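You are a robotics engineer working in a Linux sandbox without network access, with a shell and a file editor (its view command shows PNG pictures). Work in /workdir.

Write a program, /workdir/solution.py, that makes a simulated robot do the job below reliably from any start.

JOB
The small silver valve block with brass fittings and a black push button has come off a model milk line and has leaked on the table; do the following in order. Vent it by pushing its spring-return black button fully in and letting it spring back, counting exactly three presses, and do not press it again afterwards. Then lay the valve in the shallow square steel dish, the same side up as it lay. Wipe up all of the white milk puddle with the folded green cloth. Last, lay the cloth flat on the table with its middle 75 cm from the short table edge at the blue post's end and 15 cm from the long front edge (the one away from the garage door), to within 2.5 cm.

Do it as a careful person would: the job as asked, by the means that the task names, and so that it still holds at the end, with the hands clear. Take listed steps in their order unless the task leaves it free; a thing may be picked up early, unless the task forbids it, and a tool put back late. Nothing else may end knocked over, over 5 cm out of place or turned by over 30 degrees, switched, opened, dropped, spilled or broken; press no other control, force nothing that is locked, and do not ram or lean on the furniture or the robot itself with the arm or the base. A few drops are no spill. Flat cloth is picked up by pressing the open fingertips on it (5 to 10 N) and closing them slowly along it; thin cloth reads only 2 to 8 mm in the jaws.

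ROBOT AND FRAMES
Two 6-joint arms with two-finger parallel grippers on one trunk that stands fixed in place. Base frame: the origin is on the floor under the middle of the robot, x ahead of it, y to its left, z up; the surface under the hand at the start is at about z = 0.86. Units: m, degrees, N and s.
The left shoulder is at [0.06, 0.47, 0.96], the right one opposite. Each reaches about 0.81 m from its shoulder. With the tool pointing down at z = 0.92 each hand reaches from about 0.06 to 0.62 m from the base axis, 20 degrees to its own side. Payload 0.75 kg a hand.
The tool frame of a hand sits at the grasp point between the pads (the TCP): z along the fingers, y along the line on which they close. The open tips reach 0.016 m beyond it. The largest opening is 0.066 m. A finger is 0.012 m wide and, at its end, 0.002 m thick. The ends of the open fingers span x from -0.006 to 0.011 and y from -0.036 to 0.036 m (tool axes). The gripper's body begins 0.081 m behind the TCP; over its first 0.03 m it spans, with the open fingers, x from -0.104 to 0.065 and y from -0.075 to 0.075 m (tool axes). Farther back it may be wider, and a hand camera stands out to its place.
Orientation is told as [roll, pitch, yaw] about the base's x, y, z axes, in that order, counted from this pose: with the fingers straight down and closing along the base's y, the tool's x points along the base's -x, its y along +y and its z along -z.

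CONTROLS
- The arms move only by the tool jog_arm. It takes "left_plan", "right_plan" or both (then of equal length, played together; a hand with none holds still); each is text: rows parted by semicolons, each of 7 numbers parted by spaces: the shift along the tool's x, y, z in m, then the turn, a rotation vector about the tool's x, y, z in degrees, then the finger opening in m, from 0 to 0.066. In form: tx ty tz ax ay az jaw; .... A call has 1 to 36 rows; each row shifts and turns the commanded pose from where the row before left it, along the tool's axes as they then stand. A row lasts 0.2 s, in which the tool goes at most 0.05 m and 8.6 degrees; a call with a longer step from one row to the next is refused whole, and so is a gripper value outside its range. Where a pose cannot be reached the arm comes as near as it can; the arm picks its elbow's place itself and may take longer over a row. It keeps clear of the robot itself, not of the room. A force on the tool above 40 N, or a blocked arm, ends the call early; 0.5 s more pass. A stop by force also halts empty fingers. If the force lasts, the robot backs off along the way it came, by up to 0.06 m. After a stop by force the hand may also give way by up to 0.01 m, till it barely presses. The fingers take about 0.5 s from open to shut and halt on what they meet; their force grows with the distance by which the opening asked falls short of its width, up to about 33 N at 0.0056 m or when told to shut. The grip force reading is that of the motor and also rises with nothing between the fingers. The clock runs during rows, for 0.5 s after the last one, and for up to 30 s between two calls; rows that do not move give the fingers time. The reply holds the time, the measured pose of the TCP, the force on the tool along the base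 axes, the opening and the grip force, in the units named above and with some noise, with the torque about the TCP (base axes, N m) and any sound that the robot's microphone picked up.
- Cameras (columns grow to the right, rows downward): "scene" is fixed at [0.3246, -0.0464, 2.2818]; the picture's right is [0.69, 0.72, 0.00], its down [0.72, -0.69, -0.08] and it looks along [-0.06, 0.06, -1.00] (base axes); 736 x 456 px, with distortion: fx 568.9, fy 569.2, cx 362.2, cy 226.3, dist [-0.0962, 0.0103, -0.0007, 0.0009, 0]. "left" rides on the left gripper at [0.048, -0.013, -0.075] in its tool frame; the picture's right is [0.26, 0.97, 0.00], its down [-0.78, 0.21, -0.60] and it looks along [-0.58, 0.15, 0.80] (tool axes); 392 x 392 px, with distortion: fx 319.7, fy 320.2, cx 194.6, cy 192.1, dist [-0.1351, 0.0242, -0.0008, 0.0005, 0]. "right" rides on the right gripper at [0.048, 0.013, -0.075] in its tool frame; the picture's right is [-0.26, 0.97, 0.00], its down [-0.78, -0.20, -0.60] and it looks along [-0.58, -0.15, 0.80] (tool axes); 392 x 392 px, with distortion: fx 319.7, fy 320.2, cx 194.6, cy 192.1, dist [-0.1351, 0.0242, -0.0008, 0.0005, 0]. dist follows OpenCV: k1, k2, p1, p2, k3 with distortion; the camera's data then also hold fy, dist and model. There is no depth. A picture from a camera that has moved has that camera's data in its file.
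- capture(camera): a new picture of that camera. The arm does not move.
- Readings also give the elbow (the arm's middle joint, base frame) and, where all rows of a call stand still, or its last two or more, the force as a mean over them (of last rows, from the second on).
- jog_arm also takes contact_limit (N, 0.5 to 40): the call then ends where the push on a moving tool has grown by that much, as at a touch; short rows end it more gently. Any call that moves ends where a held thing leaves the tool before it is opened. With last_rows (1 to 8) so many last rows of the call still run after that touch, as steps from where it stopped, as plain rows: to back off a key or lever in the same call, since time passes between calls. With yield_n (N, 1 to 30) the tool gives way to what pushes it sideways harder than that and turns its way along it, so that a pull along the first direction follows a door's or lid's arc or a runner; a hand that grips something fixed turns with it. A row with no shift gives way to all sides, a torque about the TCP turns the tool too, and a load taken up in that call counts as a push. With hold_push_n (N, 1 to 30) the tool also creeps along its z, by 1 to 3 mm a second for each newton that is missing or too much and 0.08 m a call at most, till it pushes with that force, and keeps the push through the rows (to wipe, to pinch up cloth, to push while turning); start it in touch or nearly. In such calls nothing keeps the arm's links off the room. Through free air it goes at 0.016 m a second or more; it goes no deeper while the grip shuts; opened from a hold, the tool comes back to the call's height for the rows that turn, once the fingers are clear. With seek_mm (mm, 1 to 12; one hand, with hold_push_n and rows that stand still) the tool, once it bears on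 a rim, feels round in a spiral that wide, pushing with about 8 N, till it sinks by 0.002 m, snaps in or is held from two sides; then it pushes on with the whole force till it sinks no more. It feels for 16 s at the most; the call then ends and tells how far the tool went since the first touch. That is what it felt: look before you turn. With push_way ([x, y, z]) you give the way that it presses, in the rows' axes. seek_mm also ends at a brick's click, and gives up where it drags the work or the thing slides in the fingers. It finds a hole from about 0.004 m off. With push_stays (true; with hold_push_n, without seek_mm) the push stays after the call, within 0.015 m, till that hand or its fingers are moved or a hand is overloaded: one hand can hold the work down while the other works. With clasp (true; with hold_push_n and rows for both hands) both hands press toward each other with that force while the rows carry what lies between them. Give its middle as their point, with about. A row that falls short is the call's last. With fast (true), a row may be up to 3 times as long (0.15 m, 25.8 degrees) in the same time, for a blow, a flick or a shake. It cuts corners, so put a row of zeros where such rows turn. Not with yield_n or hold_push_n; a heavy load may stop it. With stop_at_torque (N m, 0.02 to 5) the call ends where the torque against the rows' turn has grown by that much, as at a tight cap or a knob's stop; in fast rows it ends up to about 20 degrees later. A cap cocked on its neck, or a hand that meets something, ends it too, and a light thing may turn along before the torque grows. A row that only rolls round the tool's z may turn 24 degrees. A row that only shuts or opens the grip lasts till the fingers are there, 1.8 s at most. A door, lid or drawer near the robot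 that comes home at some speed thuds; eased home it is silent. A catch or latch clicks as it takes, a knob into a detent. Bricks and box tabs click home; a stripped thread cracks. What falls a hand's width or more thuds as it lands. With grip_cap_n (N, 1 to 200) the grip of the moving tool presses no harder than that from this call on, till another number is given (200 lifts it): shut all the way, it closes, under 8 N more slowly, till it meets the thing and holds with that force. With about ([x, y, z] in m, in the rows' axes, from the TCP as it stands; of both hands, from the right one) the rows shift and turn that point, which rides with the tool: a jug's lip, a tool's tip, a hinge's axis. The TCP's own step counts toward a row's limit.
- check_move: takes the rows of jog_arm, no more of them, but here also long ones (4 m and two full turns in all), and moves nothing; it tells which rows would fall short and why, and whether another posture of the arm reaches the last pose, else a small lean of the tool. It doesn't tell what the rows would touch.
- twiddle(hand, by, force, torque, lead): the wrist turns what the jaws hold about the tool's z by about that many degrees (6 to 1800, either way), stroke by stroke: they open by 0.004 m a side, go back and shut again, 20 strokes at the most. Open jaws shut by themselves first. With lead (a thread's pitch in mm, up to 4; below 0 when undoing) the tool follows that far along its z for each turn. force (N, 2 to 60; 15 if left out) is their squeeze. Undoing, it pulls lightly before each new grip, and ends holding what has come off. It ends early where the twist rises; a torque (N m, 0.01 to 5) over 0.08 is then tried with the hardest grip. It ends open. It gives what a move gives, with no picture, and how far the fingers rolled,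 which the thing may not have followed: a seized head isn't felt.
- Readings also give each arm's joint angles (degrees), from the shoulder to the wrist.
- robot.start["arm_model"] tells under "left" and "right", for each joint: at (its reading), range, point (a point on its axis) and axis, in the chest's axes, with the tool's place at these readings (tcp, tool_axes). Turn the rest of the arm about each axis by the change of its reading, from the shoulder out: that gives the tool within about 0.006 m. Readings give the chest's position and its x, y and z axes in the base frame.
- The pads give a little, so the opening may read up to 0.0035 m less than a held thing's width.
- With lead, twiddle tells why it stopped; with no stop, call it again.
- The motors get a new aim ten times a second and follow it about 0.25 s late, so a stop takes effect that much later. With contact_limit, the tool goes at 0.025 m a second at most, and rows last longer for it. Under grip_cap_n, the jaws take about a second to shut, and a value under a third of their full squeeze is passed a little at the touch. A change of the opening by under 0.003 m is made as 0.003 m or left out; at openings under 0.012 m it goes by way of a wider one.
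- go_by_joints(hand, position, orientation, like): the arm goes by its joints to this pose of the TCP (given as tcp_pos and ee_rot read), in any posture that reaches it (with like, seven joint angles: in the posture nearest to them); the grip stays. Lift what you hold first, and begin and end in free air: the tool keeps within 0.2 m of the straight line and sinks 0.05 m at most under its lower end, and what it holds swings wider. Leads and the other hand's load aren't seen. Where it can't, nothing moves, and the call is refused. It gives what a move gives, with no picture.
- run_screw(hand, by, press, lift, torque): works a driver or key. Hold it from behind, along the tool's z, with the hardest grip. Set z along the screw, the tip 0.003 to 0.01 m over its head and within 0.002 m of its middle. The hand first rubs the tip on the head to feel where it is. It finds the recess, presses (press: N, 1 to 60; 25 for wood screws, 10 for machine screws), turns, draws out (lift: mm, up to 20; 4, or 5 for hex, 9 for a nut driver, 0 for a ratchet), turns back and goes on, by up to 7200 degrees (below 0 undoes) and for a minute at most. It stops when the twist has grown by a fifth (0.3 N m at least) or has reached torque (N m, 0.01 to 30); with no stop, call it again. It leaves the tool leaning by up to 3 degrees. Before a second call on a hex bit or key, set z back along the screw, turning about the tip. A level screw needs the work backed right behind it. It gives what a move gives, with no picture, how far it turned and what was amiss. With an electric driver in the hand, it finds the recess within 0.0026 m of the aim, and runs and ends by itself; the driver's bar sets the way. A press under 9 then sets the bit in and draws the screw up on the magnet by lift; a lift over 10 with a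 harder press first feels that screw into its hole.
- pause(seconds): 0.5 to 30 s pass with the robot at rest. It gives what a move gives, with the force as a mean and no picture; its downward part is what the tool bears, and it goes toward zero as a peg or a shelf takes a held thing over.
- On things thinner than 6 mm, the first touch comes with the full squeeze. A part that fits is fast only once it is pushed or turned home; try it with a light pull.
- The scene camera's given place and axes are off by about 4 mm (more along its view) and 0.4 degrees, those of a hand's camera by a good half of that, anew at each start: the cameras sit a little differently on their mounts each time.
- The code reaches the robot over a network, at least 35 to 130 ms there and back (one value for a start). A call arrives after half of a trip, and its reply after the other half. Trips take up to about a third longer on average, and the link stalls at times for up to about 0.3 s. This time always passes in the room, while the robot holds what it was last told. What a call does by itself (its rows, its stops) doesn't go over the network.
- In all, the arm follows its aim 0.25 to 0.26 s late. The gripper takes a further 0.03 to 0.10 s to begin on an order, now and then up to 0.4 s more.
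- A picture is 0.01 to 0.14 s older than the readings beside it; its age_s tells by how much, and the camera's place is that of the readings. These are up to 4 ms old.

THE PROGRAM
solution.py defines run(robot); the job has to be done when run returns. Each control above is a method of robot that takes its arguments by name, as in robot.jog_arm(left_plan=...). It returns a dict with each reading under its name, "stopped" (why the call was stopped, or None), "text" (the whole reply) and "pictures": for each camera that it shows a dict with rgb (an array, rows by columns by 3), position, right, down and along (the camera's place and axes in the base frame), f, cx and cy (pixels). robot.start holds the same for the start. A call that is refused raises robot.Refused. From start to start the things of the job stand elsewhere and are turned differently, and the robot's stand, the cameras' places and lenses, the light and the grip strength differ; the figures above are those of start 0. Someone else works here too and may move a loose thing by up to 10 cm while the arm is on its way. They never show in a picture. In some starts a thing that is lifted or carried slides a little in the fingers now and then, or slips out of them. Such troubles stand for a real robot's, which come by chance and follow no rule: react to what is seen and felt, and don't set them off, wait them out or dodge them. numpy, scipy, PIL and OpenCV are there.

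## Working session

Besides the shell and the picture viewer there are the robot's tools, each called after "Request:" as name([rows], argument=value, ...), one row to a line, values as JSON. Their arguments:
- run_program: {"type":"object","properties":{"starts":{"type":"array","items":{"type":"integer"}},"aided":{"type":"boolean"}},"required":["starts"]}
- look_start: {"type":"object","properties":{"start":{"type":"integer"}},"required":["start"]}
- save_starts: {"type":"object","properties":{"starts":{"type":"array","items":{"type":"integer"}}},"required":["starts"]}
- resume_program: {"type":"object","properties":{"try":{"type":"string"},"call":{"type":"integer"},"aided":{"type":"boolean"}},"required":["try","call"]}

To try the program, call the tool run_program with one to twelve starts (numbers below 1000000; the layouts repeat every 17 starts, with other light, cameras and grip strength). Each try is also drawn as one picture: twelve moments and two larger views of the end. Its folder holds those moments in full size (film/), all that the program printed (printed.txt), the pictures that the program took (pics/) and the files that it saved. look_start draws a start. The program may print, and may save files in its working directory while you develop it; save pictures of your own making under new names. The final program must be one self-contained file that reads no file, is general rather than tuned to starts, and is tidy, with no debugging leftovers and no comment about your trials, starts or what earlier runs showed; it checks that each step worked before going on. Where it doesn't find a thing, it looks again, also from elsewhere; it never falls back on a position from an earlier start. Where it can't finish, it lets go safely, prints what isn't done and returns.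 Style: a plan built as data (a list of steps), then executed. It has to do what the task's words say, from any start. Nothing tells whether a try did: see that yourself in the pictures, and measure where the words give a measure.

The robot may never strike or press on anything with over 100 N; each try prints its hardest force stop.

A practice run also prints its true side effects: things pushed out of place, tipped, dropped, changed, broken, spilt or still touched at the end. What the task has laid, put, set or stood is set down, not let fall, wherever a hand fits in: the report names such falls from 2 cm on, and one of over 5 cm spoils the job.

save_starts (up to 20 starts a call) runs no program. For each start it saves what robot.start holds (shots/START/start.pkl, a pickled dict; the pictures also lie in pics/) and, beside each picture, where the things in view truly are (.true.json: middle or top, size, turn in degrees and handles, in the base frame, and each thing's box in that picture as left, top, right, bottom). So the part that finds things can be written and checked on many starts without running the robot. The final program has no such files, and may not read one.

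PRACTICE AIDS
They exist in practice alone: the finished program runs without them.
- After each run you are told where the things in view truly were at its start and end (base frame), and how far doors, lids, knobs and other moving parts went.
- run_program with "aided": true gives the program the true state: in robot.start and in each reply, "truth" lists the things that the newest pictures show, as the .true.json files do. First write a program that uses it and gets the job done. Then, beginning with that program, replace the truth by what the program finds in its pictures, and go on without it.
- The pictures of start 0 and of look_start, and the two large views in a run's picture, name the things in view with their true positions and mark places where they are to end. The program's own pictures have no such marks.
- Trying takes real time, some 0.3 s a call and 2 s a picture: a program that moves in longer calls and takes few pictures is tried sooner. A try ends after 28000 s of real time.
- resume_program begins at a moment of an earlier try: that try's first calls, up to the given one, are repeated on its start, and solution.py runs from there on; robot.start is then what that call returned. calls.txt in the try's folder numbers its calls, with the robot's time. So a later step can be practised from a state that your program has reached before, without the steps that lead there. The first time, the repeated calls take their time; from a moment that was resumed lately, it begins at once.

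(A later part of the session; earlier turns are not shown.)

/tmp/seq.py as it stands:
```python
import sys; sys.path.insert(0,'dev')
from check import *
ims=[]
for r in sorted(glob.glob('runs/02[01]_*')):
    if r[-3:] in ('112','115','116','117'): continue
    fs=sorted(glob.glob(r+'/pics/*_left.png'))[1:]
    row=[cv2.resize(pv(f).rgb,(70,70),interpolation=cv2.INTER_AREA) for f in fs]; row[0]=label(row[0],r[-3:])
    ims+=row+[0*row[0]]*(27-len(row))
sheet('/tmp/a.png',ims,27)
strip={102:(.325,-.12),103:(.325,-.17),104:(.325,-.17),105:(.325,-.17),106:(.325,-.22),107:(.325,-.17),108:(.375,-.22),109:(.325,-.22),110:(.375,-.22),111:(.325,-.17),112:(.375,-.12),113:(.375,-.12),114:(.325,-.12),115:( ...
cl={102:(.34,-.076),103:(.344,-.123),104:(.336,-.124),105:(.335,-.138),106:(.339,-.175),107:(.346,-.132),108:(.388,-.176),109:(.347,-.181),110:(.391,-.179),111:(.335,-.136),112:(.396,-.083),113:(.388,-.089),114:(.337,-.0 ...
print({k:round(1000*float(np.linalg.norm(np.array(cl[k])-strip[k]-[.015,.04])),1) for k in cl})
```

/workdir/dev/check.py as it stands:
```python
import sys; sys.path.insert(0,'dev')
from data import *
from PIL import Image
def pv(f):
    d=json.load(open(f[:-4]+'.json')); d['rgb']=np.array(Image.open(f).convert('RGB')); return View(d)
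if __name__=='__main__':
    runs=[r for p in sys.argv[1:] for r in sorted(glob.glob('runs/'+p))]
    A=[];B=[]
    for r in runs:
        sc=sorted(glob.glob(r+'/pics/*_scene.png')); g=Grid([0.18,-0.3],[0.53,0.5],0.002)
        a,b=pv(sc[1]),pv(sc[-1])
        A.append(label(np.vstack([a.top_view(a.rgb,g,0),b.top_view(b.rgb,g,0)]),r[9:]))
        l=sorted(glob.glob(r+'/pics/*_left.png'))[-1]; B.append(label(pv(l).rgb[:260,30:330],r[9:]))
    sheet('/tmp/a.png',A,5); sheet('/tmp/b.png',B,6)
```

Request:
run_program(starts=[119,120,121,122,123,124,125,126,127,128,129,130])

```text
start 119: the program ran to its end; ended at 276 s after 165 calls; force stops 0; side effects: none; picture: runs/029_start119/film.png
truly, at the start (base frame, m): black valve button middle [0.335, 0.151, 0.876], slid to -0.0 (shut 0.0, open 0.004); push-button air valve middle [0.299, 0.153, 0.874], turned 96.0 degrees; weigh dish top [0.375, 0.425, 0.864], turned -12.0 degrees; folded cleaning cloth middle [0.31, -0.215, 0.87], turned -33.0 degrees; table front strip top [0.325, -0.12, 0.86], turned -90.0 degrees; steel spur gear middle [0.525, -0.255, 0.874], turned -90.0 degrees; square weighing dish middle [0.375, 0.425, 0.866], turned -12.0 degrees; set-screw shaft collar middle [0.5, -0.33, 0.867], turned -90.0 degrees; scrubbing brush middle [0.615, -0.265, 0.877], turned -8.0 degrees
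truly, at the end (base frame, m): black valve button middle [0.411, 0.45, 0.88], slid to -0.0 (shut 0.0, open 0.004); push-button air valve middle [0.38, 0.433, 0.878], turned 126.0 degrees; weigh dish top [0.375, 0.425, 0.864], turned -12.0 degrees; folded cleaning cloth middle [0.341, -0.081, 0.87], turned -1.0 degrees; table front strip top [0.325, -0.12, 0.86], turned -90.0 degrees
truly, parts that move: black valve button slides from 0 (shut) to 4 (open) mm: -0 at the start, -0 to 4 on the way, -0 at the end; bearing inner ring turns from 0 (shut) to 360 (open) degrees: 0 at the start, 0 to 0 on the way, 0 at the end; grease gun nozzle slides from 0 (shut) to 14 (open) mm: -0 at the start, -0 to -0 on the way, -0 at the end
Done: look over the table.
Done: press the button three times.
Done: lay the valve in the dish.
Done: wipe up the milk.
Done: lay the cloth in its place.

start 120: the program ran to its end; ended at 323 s after 201 calls; force stops 0; side effects: none; picture: runs/029_start120/film.png
truly, at the start (base frame, m): black valve button middle [0.325, 0.094, 0.876], slid to -0.0 (shut 0.0, open 0.004); push-button air valve middle [0.291, 0.106, 0.874], turned 79.0 degrees; weigh dish top [0.245, 0.276, 0.864], turned 5.0 degrees; folded cleaning cloth middle [0.317, -0.261, 0.87], turned -78.0 degrees; table front strip top [0.325, -0.17, 0.86], turned -90.0 degrees; square weighing dish middle [0.245, 0.276, 0.866], turned 5.0 degrees; bearing inner ring middle [0.621, 0.263, 0.892], turned to 0.0 degrees (shut 0.0, open 360.0); black pillow block bearing middle [0.623, 0.263, 0.893], turned -90.0 degrees; steel spur gear middle [0.525, -0.305, 0.874], turned -90.0 degrees; set-screw shaft collar middle [0.5, -0.38, 0.867], turned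 -90.0 degrees; dark v-belt sheave middle [0.604, 0.402, 0.872], turned -90.0 degrees; scrubbing brush middle [0.615, -0.315, 0.877], turned -8.0 degrees
truly, at the end (base frame, m): black valve button middle [0.279, 0.254, 0.88], slid to -0.0 (shut 0.0, open 0.004); push-button air valve middle [0.256, 0.28, 0.878], turned 49.0 degrees; weigh dish top [0.245, 0.276, 0.864], turned 5.0 degrees; folded cleaning cloth middle [0.34, -0.133, 0.87], turned -91.0 degrees; table front strip top [0.325, -0.17, 0.86], turned -90.0 degrees
truly, parts that move: black valve button slides from 0 (shut) to 4 (open) mm: -0 at the start, -0 to 4 on the way, -0 at the end; bearing inner ring turns from 0 (shut) to 360 (open) degrees: 0 at the start, 0 to 0 on the way, 0 at the end; grease gun nozzle slides from 0 (shut) to 14 (open) mm: -0 at the start, -0 to -0 on the way, -0 at the end
Done: look over the table.
Done: press the button three times.
Done: lay the valve in the dish.
Done: wipe up the milk.
Done: lay the cloth in its place.

start 121: the program ran to its end; ended at 305 s after 193 calls; force stops 0; side effects: none; picture: runs/029_start121/film.png
truly, at the start (base frame, m): black valve button middle [0.356, 0.156, 0.876], slid to -0.0 (shut 0.0, open 0.004); push-button air valve middle [0.386, 0.138, 0.874], turned -114.0 degrees; weigh dish top [0.349, 0.378, 0.864], turned 97.0 degrees; folded cleaning cloth middle [0.272, -0.272, 0.87], turned -49.0 degrees; table front strip top [0.325, -0.17, 0.86], turned -90.0 degrees; square weighing dish middle [0.349, 0.378, 0.866], turned 97.0 degrees; steel spur gear middle [0.525, -0.305, 0.874], turned -90.0 degrees; set-screw shaft collar middle [0.5, -0.38, 0.867], turned -90.0 degrees;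 bearing inner ring middle [0.621, 0.263, 0.892], turned to 0.0 degrees (shut 0.0, open 360.0); scrubbing brush middle [0.615, -0.315, 0.877], turned -8.0 degrees; black pillow block bearing middle [0.623, 0.263, 0.893], turned -90.0 degrees; dark v-belt sheave middle [0.604, 0.402, 0.872], turned -90.0 degrees; push-type grease gun middle [0.622, -0.405, 0.879], turned 2.0 degrees; stainless tank lid middle [0.75, -0.032, 0.891], turned -90.0 degrees
truly, at the end (base frame, m): black valve button middle [0.314, 0.4, 0.88], slid to -0.0 (shut 0.0, open 0.004); push-button air valve middle [0.339, 0.375, 0.878], turned -127.0 degrees; weigh dish top [0.345, 0.38, 0.864], turned 99.0 degrees; folded cleaning cloth middle [0.335, -0.131, 0.87], turned -87.0 degrees; table front strip top [0.325, -0.17, 0.86], turned -90.0 degrees
truly, parts that move: black valve button slides from 0 (shut) to 4 (open) mm: -0 at the start, -0 to 4 on the way, -0 at the end; bearing inner ring turns from 0 (shut) to 360 (open) degrees: 0 at the start, 0 to 0 on the way, 0 at the end; long puller jaw turns from -4 (shut) to 45 (open) degrees: -0 at the start, -0 to -0 on the way, -0 at the end; short puller jaw turns from -4 (shut) to 45 (open) degrees: -0 at the start, -0 to -0 on the way, -0 at the end; puller forcing screw turns from 0 (shut) to 6912 (open) degrees: 1440 at the start, 1440 to 1440 on the way, 1440 at the end
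Done: look over the table.
Done: press the button three times.
Done: lay the valve in the dish.
Done: wipe up the milk.
Done: lay the cloth in its place.

start 122: the program ran to its end; ended at 307 s after 179 calls; force stops 0; side effects: none; picture: runs/029_start122/film.png
truly, at the start (base frame, m): black valve button middle [0.235, 0.04, 0.876], slid to -0.0 (shut 0.0, open 0.004); push-button air valve middle [0.249, 0.073, 0.874], turned -15.0 degrees; weigh dish top [0.4, 0.301, 0.864], turned -176.0 degrees; folded cleaning cloth middle [0.342, -0.203, 0.87], turned -125.0 degrees; table front strip top [0.325, -0.17, 0.86], turned -90.0 degrees; square weighing dish middle [0.4, 0.301, 0.866], turned -176.0 degrees; bearing inner ring middle [0.621, 0.263, 0.892], turned to 0.0 degrees (shut 0.0, open 360.0); black pillow block bearing middle [0.623, 0.263, 0.893], turned -90.0 degrees; steel spur gear middle [0.525, -0.305, 0.874], turned -90.0 degrees; set-screw shaft collar middle [0.5, -0.38, 0.867], turned -90.0 degrees; dark v-belt sheave middle [0.604, 0.402, 0.872], turned -90.0 degrees; scrubbing brush middle [0.615, -0.315, 0.877], turned -8.0 degrees; polished stepped shaft middle [0.672, 0.377, 0.873], turned -90.0 degrees; push-type grease gun middle [0.622, -0.405, 0.879], turned 2.0 degrees; corroded stub shaft middle [0.765, 0.189, 0.874], turned -90.0 degrees; tin with rust-guard oil middle [0.515, -0.495, 0.882], turned -90.0 degrees
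truly, at the end (base frame, m): black valve button middle [0.381, 0.271, 0.88], slid to -0.0 (shut 0.0, open 0.004); push-button air valve middle [0.407, 0.295, 0.878], turned -40.0 degrees; weigh dish top [0.4, 0.301, 0.864], turned -176.0 degrees; folded cleaning cloth middle [0.341, -0.132, 0.87], turned -92.0 degrees; table front strip top [0.325, -0.17, 0.86], turned -90.0 degrees
truly, parts that move: black valve button slides from 0 (shut) to 4 (open) mm: -0 at the start, -0 to 4 on the way, -0 at the end; bearing inner ring turns from 0 (shut) to 360 (open) degrees: 0 at the start, 0 to 0 on the way, 0 at the end; grease gun nozzle slides from 0 (shut) to 14 (open) mm: -0 at the start, -0 to -0 on the way, -0 at the end
Done: look over the table.
Done: press the button three times.
Done: lay the valve in the dish.
Done: wipe up the milk.
Done: lay the cloth in its place.

start 123: the program ran to its end; ended at 301 s after 188 calls; force stops 0; side effects: none; picture: runs/029_start123/film.png
truly, at the start (base frame, m): black valve button middle [0.288, 0.068, 0.876], slid to -0.0 (shut 0.0, open 0.004); push-button air valve middle [0.305, 0.1, 0.874], turned -20.0 degrees; weigh dish top [0.321, 0.321, 0.864], turned 174.0 degrees; folded cleaning cloth middle [0.321, -0.264, 0.87], turned 110.0 degrees; table front strip top [0.325, -0.22, 0.86], turned -90.0 degrees; square weighing dish middle [0.321, 0.321, 0.866], turned 174.0 degrees; bearing inner ring middle [0.621, 0.213, 0.892], turned to 0.0 degrees (shut 0.0, open 360.0); black pillow block bearing middle [0.623, 0.213, 0.893], turned -90.0 degrees; steel spur gear middle [0.525, -0.355, 0.874], turned -90.0 degrees; dark v-belt sheave middle [0.604, 0.352, 0.872], turned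 -90.0 degrees; set-screw shaft collar middle [0.5, -0.43, 0.867], turned -90.0 degrees; scrubbing brush middle [0.615, -0.365, 0.877], turned -8.0 degrees; polished stepped shaft middle [0.672, 0.327, 0.873], turned -90.0 degrees
truly, at the end (base frame, m): black valve button middle [0.292, 0.295, 0.88], slid to -0.0 (shut 0.0, open 0.004); push-button air valve middle [0.323, 0.312, 0.878], turned -53.0 degrees; weigh dish top [0.321, 0.321, 0.864], turned 174.0 degrees; folded cleaning cloth middle [0.345, -0.189, 0.87], turned 90.0 degrees; table front strip top [0.325, -0.22, 0.86], turned -90.0 degrees
truly, parts that move: black valve button slides from 0 (shut) to 4 (open) mm: -0 at the start, -0 to 4 on the way, -0 at the end; bearing inner ring turns from 0 (shut) to 360 (open) degrees: 0 at the start, 0 to 0 on the way, 0 at the end; long puller jaw turns from -4 (shut) to 45 (open) degrees: -0 at the start, -0 to -0 on the way, -0 at the end; short puller jaw turns from -4 (shut) to 45 (open) degrees: -0 at the start, -0 to -0 on the way, -0 at the end; grease gun nozzle slides from 0 (shut) to 14 (open) mm: -0 at the start, -0 to -0 on the way, -0 at the end
Done: look over the table.
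Done: press the button three times.
Done: lay the valve in the dish.
Done: wipe up the milk.
Done: lay the cloth in its place.

start 124: the program ran to its end; ended at 296 s after 183 calls; force stops 0; side effects: none; picture: runs/029_start124/film.png
truly, at the start (base frame, m): black valve button middle [0.43, 0.096, 0.876], slid to -0.0 (shut 0.0, open 0.004); push-button air valve middle [0.404, 0.121, 0.874], turned 54.0 degrees; weigh dish top [0.277, 0.357, 0.864], turned -87.0 degrees; folded cleaning cloth middle [0.289, -0.296, 0.87], turned 76.0 degrees; table front strip top [0.325, -0.17, 0.86], turned -90.0 degrees; square weighing dish middle [0.277, 0.357, 0.866], turned -87.0 degrees; steel spur gear middle [0.525, -0.305, 0.874], turned -90.0 degrees; set-screw shaft collar middle [0.5, -0.38, 0.867], turned -90.0 degrees; bearing inner ring middle [0.621, 0.263, 0.892], turned to 0.0 degrees (shut 0.0, open 360.0); scrubbing brush middle [0.615, -0.315, 0.877], turned -8.0 degrees; black pillow block bearing middle [0.623, 0.263, 0.893], turned -90.0 degrees; push-type grease gun middle [0.622, -0.405, 0.879], turned 2.0 degrees; dark v-belt sheave middle [0.604, 0.402, 0.872], turned -90.0 degrees; tin with rust-guard oil middle [0.515, -0.495, 0.882], turned -90.0 degrees
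truly, at the end (base frame, m): black valve button middle [0.301, 0.332, 0.88], slid to -0.0 (shut 0.0, open 0.004); push-button air valve middle [0.279, 0.36, 0.878], turned 47.0 degrees; weigh dish top [0.273, 0.36, 0.864], turned -88.0 degrees; folded cleaning cloth middle [0.342, -0.131, 0.87], turned 89.0 degrees; table front strip top [0.325, -0.17, 0.86], turned -90.0 degrees
truly, parts that move: black valve button slides from 0 (shut) to 4 (open) mm: -0 at the start, -0 to 4 on the way, -0 at the end; bearing inner ring turns from 0 (shut) to 360 (open) degrees: 0 at the start, 0 to 0 on the way, 0 at the end; short puller jaw turns from -4 (shut) to 45 (open) degrees: -0 at the start, -0 to -0 on the way, -0 at the end; long puller jaw turns from -4 (shut) to 45 (open) degrees: -0 at the start, -0 to -0 on the way, -0 at the end; grease gun nozzle slides from 0 (shut) to 14 (open) mm: -0 at the start, -0 to -0 on the way, -0 at the end
Done: look over the table.
Done: press the button three times.
Done: lay the valve in the dish.
Done: wipe up the milk.
Done: lay the cloth in its place.

start 125: the program ran to its end; ended at 380 s after 232 calls; force stops 0; side effects: none; picture: runs/029_start125/film.png
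truly, at the start (base frame, m): black valve button middle [0.44, 0.101, 0.876], slid to -0.0 (shut 0.0, open 0.004); push-button air valve middle [0.434, 0.065, 0.874], turned 178.0 degrees; weigh dish top [0.347, 0.23, 0.864], turned -72.0 degrees; folded cleaning cloth middle [0.349, -0.326, 0.87], turned -77.0 degrees; table front strip top [0.375, -0.22, 0.86], turned -90.0 degrees; square weighing dish middle [0.347, 0.23, 0.866], turned -72.0 degrees; steel spur gear middle [0.575, -0.355, 0.874], turned -90.0 degrees; set-screw shaft collar middle [0.55, -0.43, 0.867], turned -90.0 degrees; scrubbing brush middle [0.665, -0.365, 0.877], turned -8.0 degrees
truly, at the end (base frame, m): black valve button middle [0.312, 0.24, 0.88], slid to -0.0 (shut 0.0, open 0.004); push-button air valve middle [0.341, 0.22, 0.878], turned -116.0 degrees; weigh dish top [0.347, 0.23, 0.864], turned -72.0 degrees; folded cleaning cloth middle [0.388, -0.17, 0.87], turned -90.0 degrees; table front strip top [0.375, -0.22, 0.86], turned -90.0 degrees
truly, parts that move: black valve button slides from 0 (shut) to 4 (open) mm: -0 at the start, -0 to 4 on the way, -0 at the end; bearing inner ring turns from 0 (shut) to 360 (open) degrees: 0 at the start, 0 to 0 on the way, 0 at the end; long puller jaw turns from -4 (shut) to 45 (open) degrees: -0 at the start, -0 to -0 on the way, -0 at the end; short puller jaw turns from -4 (shut) to 45 (open) degrees: -0 at the start, -0 to -0 on the way, -0 at the end; grease gun nozzle slides from 0 (shut) to 14 (open) mm: -0 at the start, -0 to -0 on the way, -0 at the end
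Done: look over the table.
Done: press the button three times.
Done: lay the valve in the dish.
Done: wipe up the milk.
Done: lay the cloth in its place.

start 126: the program ran to its end; ended at 333 s after 211 calls; force stops 0; side effects: none; picture: runs/029_start126/film.png
truly, at the start (base frame, m): black valve button middle [0.267, -0.009, 0.876], slid to -0.0 (shut 0.0, open 0.004); push-button air valve middle [0.259, 0.026, 0.874], turned 20.0 degrees; weigh dish top [0.366, 0.203, 0.864], turned -46.0 degrees; folded cleaning cloth middle [0.348, -0.308, 0.87], turned -167.0 degrees; table front strip top [0.325, -0.22, 0.86], turned -90.0 degrees; square weighing dish middle [0.366, 0.203, 0.866], turned -46.0 degrees; steel spur gear middle [0.525, -0.355, 0.874], turned -90.0 degrees; set-screw shaft collar middle [0.5, -0.43, 0.867], turned -90.0 degrees; scrubbing brush middle [0.615, -0.365, 0.877], turned -8.0 degrees; push-type grease gun middle [0.622, -0.455, 0.879], turned 2.0 degrees; tin with rust-guard oil middle [0.515, -0.545, 0.882], turned -90.0 degrees; bearing inner ring middle [0.621, 0.213, 0.892], turned to 0.0 degrees (shut 0.0, open 360.0); black pillow block bearing middle [0.623, 0.213, 0.893], turned -90.0 degrees
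truly, at the end (base frame, m): black valve button middle [0.364, 0.169, 0.88], slid to -0.0 (shut 0.0, open 0.004); push-button air valve middle [0.371, 0.204, 0.878], turned -4.0 degrees; weigh dish top [0.364, 0.202, 0.864], turned -46.0 degrees; folded cleaning cloth middle [0.346, -0.175, 0.87], turned 179.0 degrees; table front strip top [0.325, -0.22, 0.86], turned -90.0 degrees
truly, parts that move: black valve button slides from 0 (shut) to 4 (open) mm: -0 at the start, -0 to 4 on the way, -0 at the end; bearing inner ring turns from 0 (shut) to 360 (open) degrees: 0 at the start, 0 to 0 on the way, 0 at the end; long puller jaw turns from -4 (shut) to 45 (open) degrees: -0 at the start, -0 to -0 on the way, -0 at the end; short puller jaw turns from -4 (shut) to 45 (open) degrees: -0 at the start, -0 to -0 on the way, -0 at the end; grease gun nozzle slides from 0 (shut) to 14 (open) mm: -0 at the start, -0 to -0 on the way, -0 at the end
Done: look over the table.
Done: press the button three times.
Done: lay the valve in the dish.
Done: wipe up the milk.
Done: lay the cloth in its place.

start 127: the program ran to its end; ended at 277 s after 156 calls; force stops 0; side effects: none; picture: runs/029_start127/film.png
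truly, at the start (base frame, m): black valve button middle [0.415, 0.174, 0.876], slid to -0.0 (shut 0.0, open 0.004); push-button air valve middle [0.401, 0.141, 0.874], turned 164.0 degrees; weigh dish top [0.401, 0.341, 0.864], turned 60.0 degrees; folded cleaning cloth middle [0.378, -0.241, 0.87], turned 18.0 degrees; table front strip top [0.375, -0.22, 0.86], turned -90.0 degrees; square weighing dish middle [0.401, 0.341, 0.866], turned 60.0 degrees; dark v-belt sheave middle [0.654, 0.352, 0.872], turned -90.0 degrees; bearing inner ring middle [0.671, 0.213, 0.892], turned to 0.0 degrees (shut 0.0, open 360.0); black pillow block bearing middle [0.673, 0.213, 0.893], turned -90.0 degrees; split coupling cover middle [0.66, 0.476, 0.892], turned -90.0 degrees; polished stepped shaft middle [0.722, 0.327, 0.873], turned -90.0 degrees; steel spur gear middle [0.575, -0.355, 0.874], turned -90.0 degrees; long puller jaw middle [0.778, 0.335, 0.868], turned to -0.0 degrees (shut -4.0, open 45.0); set-screw shaft collar middle [0.55, -0.43, 0.867], turned -90.0 degrees; short puller jaw middle [0.799, 0.303, 0.868], turned to -0.0 degrees (shut -4.0, open 45.0); two-jaw gear puller middle [0.816, 0.333, 0.871], turned -146.0 degrees
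truly, at the end (base frame, m): black valve button middle [0.445, 0.352, 0.88], slid to -0.0 (shut 0.0, open 0.004); push-button air valve middle [0.41, 0.347, 0.878], turned 105.0 degrees; weigh dish top [0.401, 0.341, 0.864], turned 60.0 degrees; folded cleaning cloth middle [0.394, -0.179, 0.87], turned 0.0 degrees; table front strip top [0.375, -0.22, 0.86], turned -90.0 degrees
truly, parts that move: black valve button slides from 0 (shut) to 4 (open) mm: -0 at the start, -0 to 4 on the way, -0 at the end; bearing inner ring turns from 0 (shut) to 360 (open) degrees: 0 at the start, 0 to 0 on the way, 0 at the end; long puller jaw turns from -4 (shut) to 45 (open) degrees: -0 at the start, -0 to -0 on the way, -0 at the end; short puller jaw turns from -4 (shut) to 45 (open) degrees: -0 at the start, -0 to -0 on the way, -0 at the end; puller forcing screw turns from 0 (shut) to 6912 (open) degrees: 1440 at the start, 1440 to 1440 on the way, 1440 at the end; grease gun nozzle slides from 0 (shut) to 14 (open) mm: -0 at the start, -0 to -0 on the way, -0 at the end
Done: look over the table.
Done: press the button three times.
Done: lay the valve in the dish.
Done: wipe up the milk.
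Done: lay the cloth in its place.

start 128: the program ran to its end; ended at 380 s after 227 calls; force stops 0; side effects: none; picture: runs/029_start128/film.png
truly, at the start (base frame, m): black valve button middle [0.306, -0.004, 0.876], slid to -0.0 (shut 0.0, open 0.004); push-button air valve middle [0.271, 0.004, 0.874], turned 85.0 degrees; weigh dish top [0.412, 0.341, 0.864], turned 73.0 degrees; folded cleaning cloth middle [0.322, -0.22, 0.87], turned 50.0 degrees; table front strip top [0.325, -0.17, 0.86], turned -90.0 degrees; steel spur gear middle [0.525, -0.305, 0.874], turned -90.0 degrees; set-screw shaft collar middle [0.5, -0.38, 0.867], turned -90.0 degrees; square weighing dish middle [0.412, 0.341, 0.866], turned 73.0 degrees; scrubbing brush middle [0.615, -0.315, 0.877], turned -8.0 degrees; push-type grease gun middle [0.622, -0.405, 0.879], turned 2.0 degrees; bearing inner ring middle [0.621, 0.263, 0.892], turned to 0.0 degrees (shut 0.0, open 360.0); tin with rust-guard oil middle [0.515, -0.495, 0.882], turned -90.0 degrees; black pillow block bearing middle [0.623, 0.263, 0.893], turned -90.0 degrees
truly, at the end (base frame, m): black valve button middle [0.437, 0.309, 0.88], slid to -0.0 (shut 0.0, open 0.004); push-button air valve middle [0.426, 0.343, 0.878], turned 27.0 degrees; weigh dish top [0.412, 0.341, 0.864], turned 73.0 degrees; folded cleaning cloth middle [0.335, -0.132, 0.87], turned 82.0 degrees; table front strip top [0.325, -0.17, 0.86], turned -90.0 degrees
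truly, parts that move: black valve button slides from 0 (shut) to 4 (open) mm: -0 at the start, -0 to 4 on the way, -0 at the end; bearing inner ring turns from 0 (shut) to 360 (open) degrees: 0 at the start, 0 to 0 on the way, 0 at the end; long puller jaw turns from -4 (shut) to 45 (open) degrees: -0 at the start, -0 to -0 on the way, -0 at the end; short puller jaw turns from -4 (shut) to 45 (open) degrees: -0 at the start, -0 to -0 on the way, -0 at the end; grease gun nozzle slides from 0 (shut) to 14 (open) mm: -0 at the start, -0 to -0 on the way, -0 at the end
Done: look over the table.
Done: press the button three times.
Done: lay the valve in the dish.
Done: wipe up the milk.
Done: lay the cloth in its place.

start 129: the program ran to its end; ended at 586 s after 321 calls; force stops 2, the hardest at 40 N; side effects: none; picture: runs/029_start129/film.png
truly, at the start (base frame, m): black valve button middle [0.323, 0.152, 0.876], slid to -0.0 (shut 0.0, open 0.004); push-button air valve middle [0.289, 0.165, 0.874], turned 77.0 degrees; folded cleaning cloth middle [0.401, -0.241, 0.87], turned 90.0 degrees; table front strip top [0.375, -0.12, 0.86], turned -90.0 degrees; square weighing dish middle [0.392, 0.393, 0.866], turned -48.0 degrees; steel spur gear middle [0.575, -0.255, 0.874], turned -90.0 degrees
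truly, at the end (base frame, m): black valve button middle [0.436, 0.397, 0.88], slid to -0.0 (shut 0.0, open 0.004); push-button air valve middle [0.401, 0.404, 0.878], turned 88.0 degrees; weigh dish top [0.392, 0.393, 0.864], turned -48.0 degrees; folded cleaning cloth middle [0.395, -0.086, 0.87], turned 89.0 degrees; table front strip top [0.375, -0.12, 0.86], turned -90.0 degrees; square weighing dish middle [0.392, 0.393, 0.866], turned -48.0 degrees
truly, parts that move: black valve button slides from 0 (shut) to 4 (open) mm: -0 at the start, -0 to 4 on the way, -0 at the end; bearing inner ring turns from 0 (shut) to 360 (open) degrees: 0 at the start, 0 to 0 on the way, 0 at the end
Done: look over the table.
Done: press the button three times.
Done: lay the valve in the dish.
Done: wipe up the milk.
Done: lay the cloth in its place.

start 130: the program ran to its end; ended at 302 s after 187 calls; force stops 0; side effects: none; picture: runs/029_start130/film.png
truly, at the start (base frame, m): black valve button middle [0.394, 0.149, 0.876], slid to -0.0 (shut 0.0, open 0.004); push-button air valve middle [0.386, 0.184, 0.874], turned 20.0 degrees; weigh dish top [0.381, 0.324, 0.864], turned 143.0 degrees; folded cleaning cloth middle [0.337, -0.139, 0.87], turned -63.0 degrees; table front strip top [0.375, -0.12, 0.86], turned -90.0 degrees; square weighing dish middle [0.381, 0.324, 0.866], turned 143.0 degrees; steel spur gear middle [0.575, -0.255, 0.874], turned -90.0 degrees; set-screw shaft collar middle [0.55, -0.33, 0.867], turned -90.0 degrees; scrubbing brush middle [0.665, -0.265, 0.877], turned -8.0 degrees; bearing inner ring middle [0.671, 0.313, 0.892], turned to 0.0 degrees (shut 0.0, open 360.0); black pillow block bearing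 middle [0.673, 0.313, 0.893], turned -90.0 degrees; push-type grease gun middle [0.671, -0.355, 0.879], turned 2.0 degrees; tin with rust-guard oil middle [0.565, -0.445, 0.882], turned -90.0 degrees
truly, at the end (base frame, m): black valve button middle [0.414, 0.323, 0.88], slid to -0.0 (shut 0.0, open 0.004); push-button air valve middle [0.379, 0.325, 0.878], turned 96.0 degrees; weigh dish top [0.375, 0.325, 0.864], turned 144.0 degrees; folded cleaning cloth middle [0.384, -0.093, 0.87], turned -77.0 degrees; table front strip top [0.375, -0.12, 0.86], turned -90.0 degrees
truly, parts that move: black valve button slides from 0 (shut) to 4 (open) mm: -0 at the start, -0 to 4 on the way, -0 at the end; bearing inner ring turns from 0 (shut) to 360 (open) degrees: 0 at the start, 0 to 0 on the way, 0 at the end; grease gun nozzle slides from 0 (shut) to 14 (open) mm: -0 at the start, -0 to -0 on the way, -0 at the end
Done: look over the table.
Done: press the button three times.
Done: lay the valve in the dish.
Done: wipe up the milk.
Done: lay the cloth in its place.
```

```bash
cd /workdir && python3 dev/check.py '029_*' && cp /tmp/a.png /tmp/a1.png && cat dev/seq.py
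```

```text
import sys; sys.path.insert(0,'dev')
from check import *
ims=[]; n=int(sys.argv[1])
for r in sys.argv[2:]:
    fs=sorted(glob.glob('runs/%s/pics/*_left.png'%r))[1:]
    row=[label(cv2.resize(pv(f).rgb,(1900//n,1900//n),interpolation=cv2.INTER_AREA),r[9:]+' '+f[-12:-9]) for f in fs]
    while len(row)%n: row.append(0*row[0])
    ims+=row
sheet('/tmp/a.png',ims,n)
```

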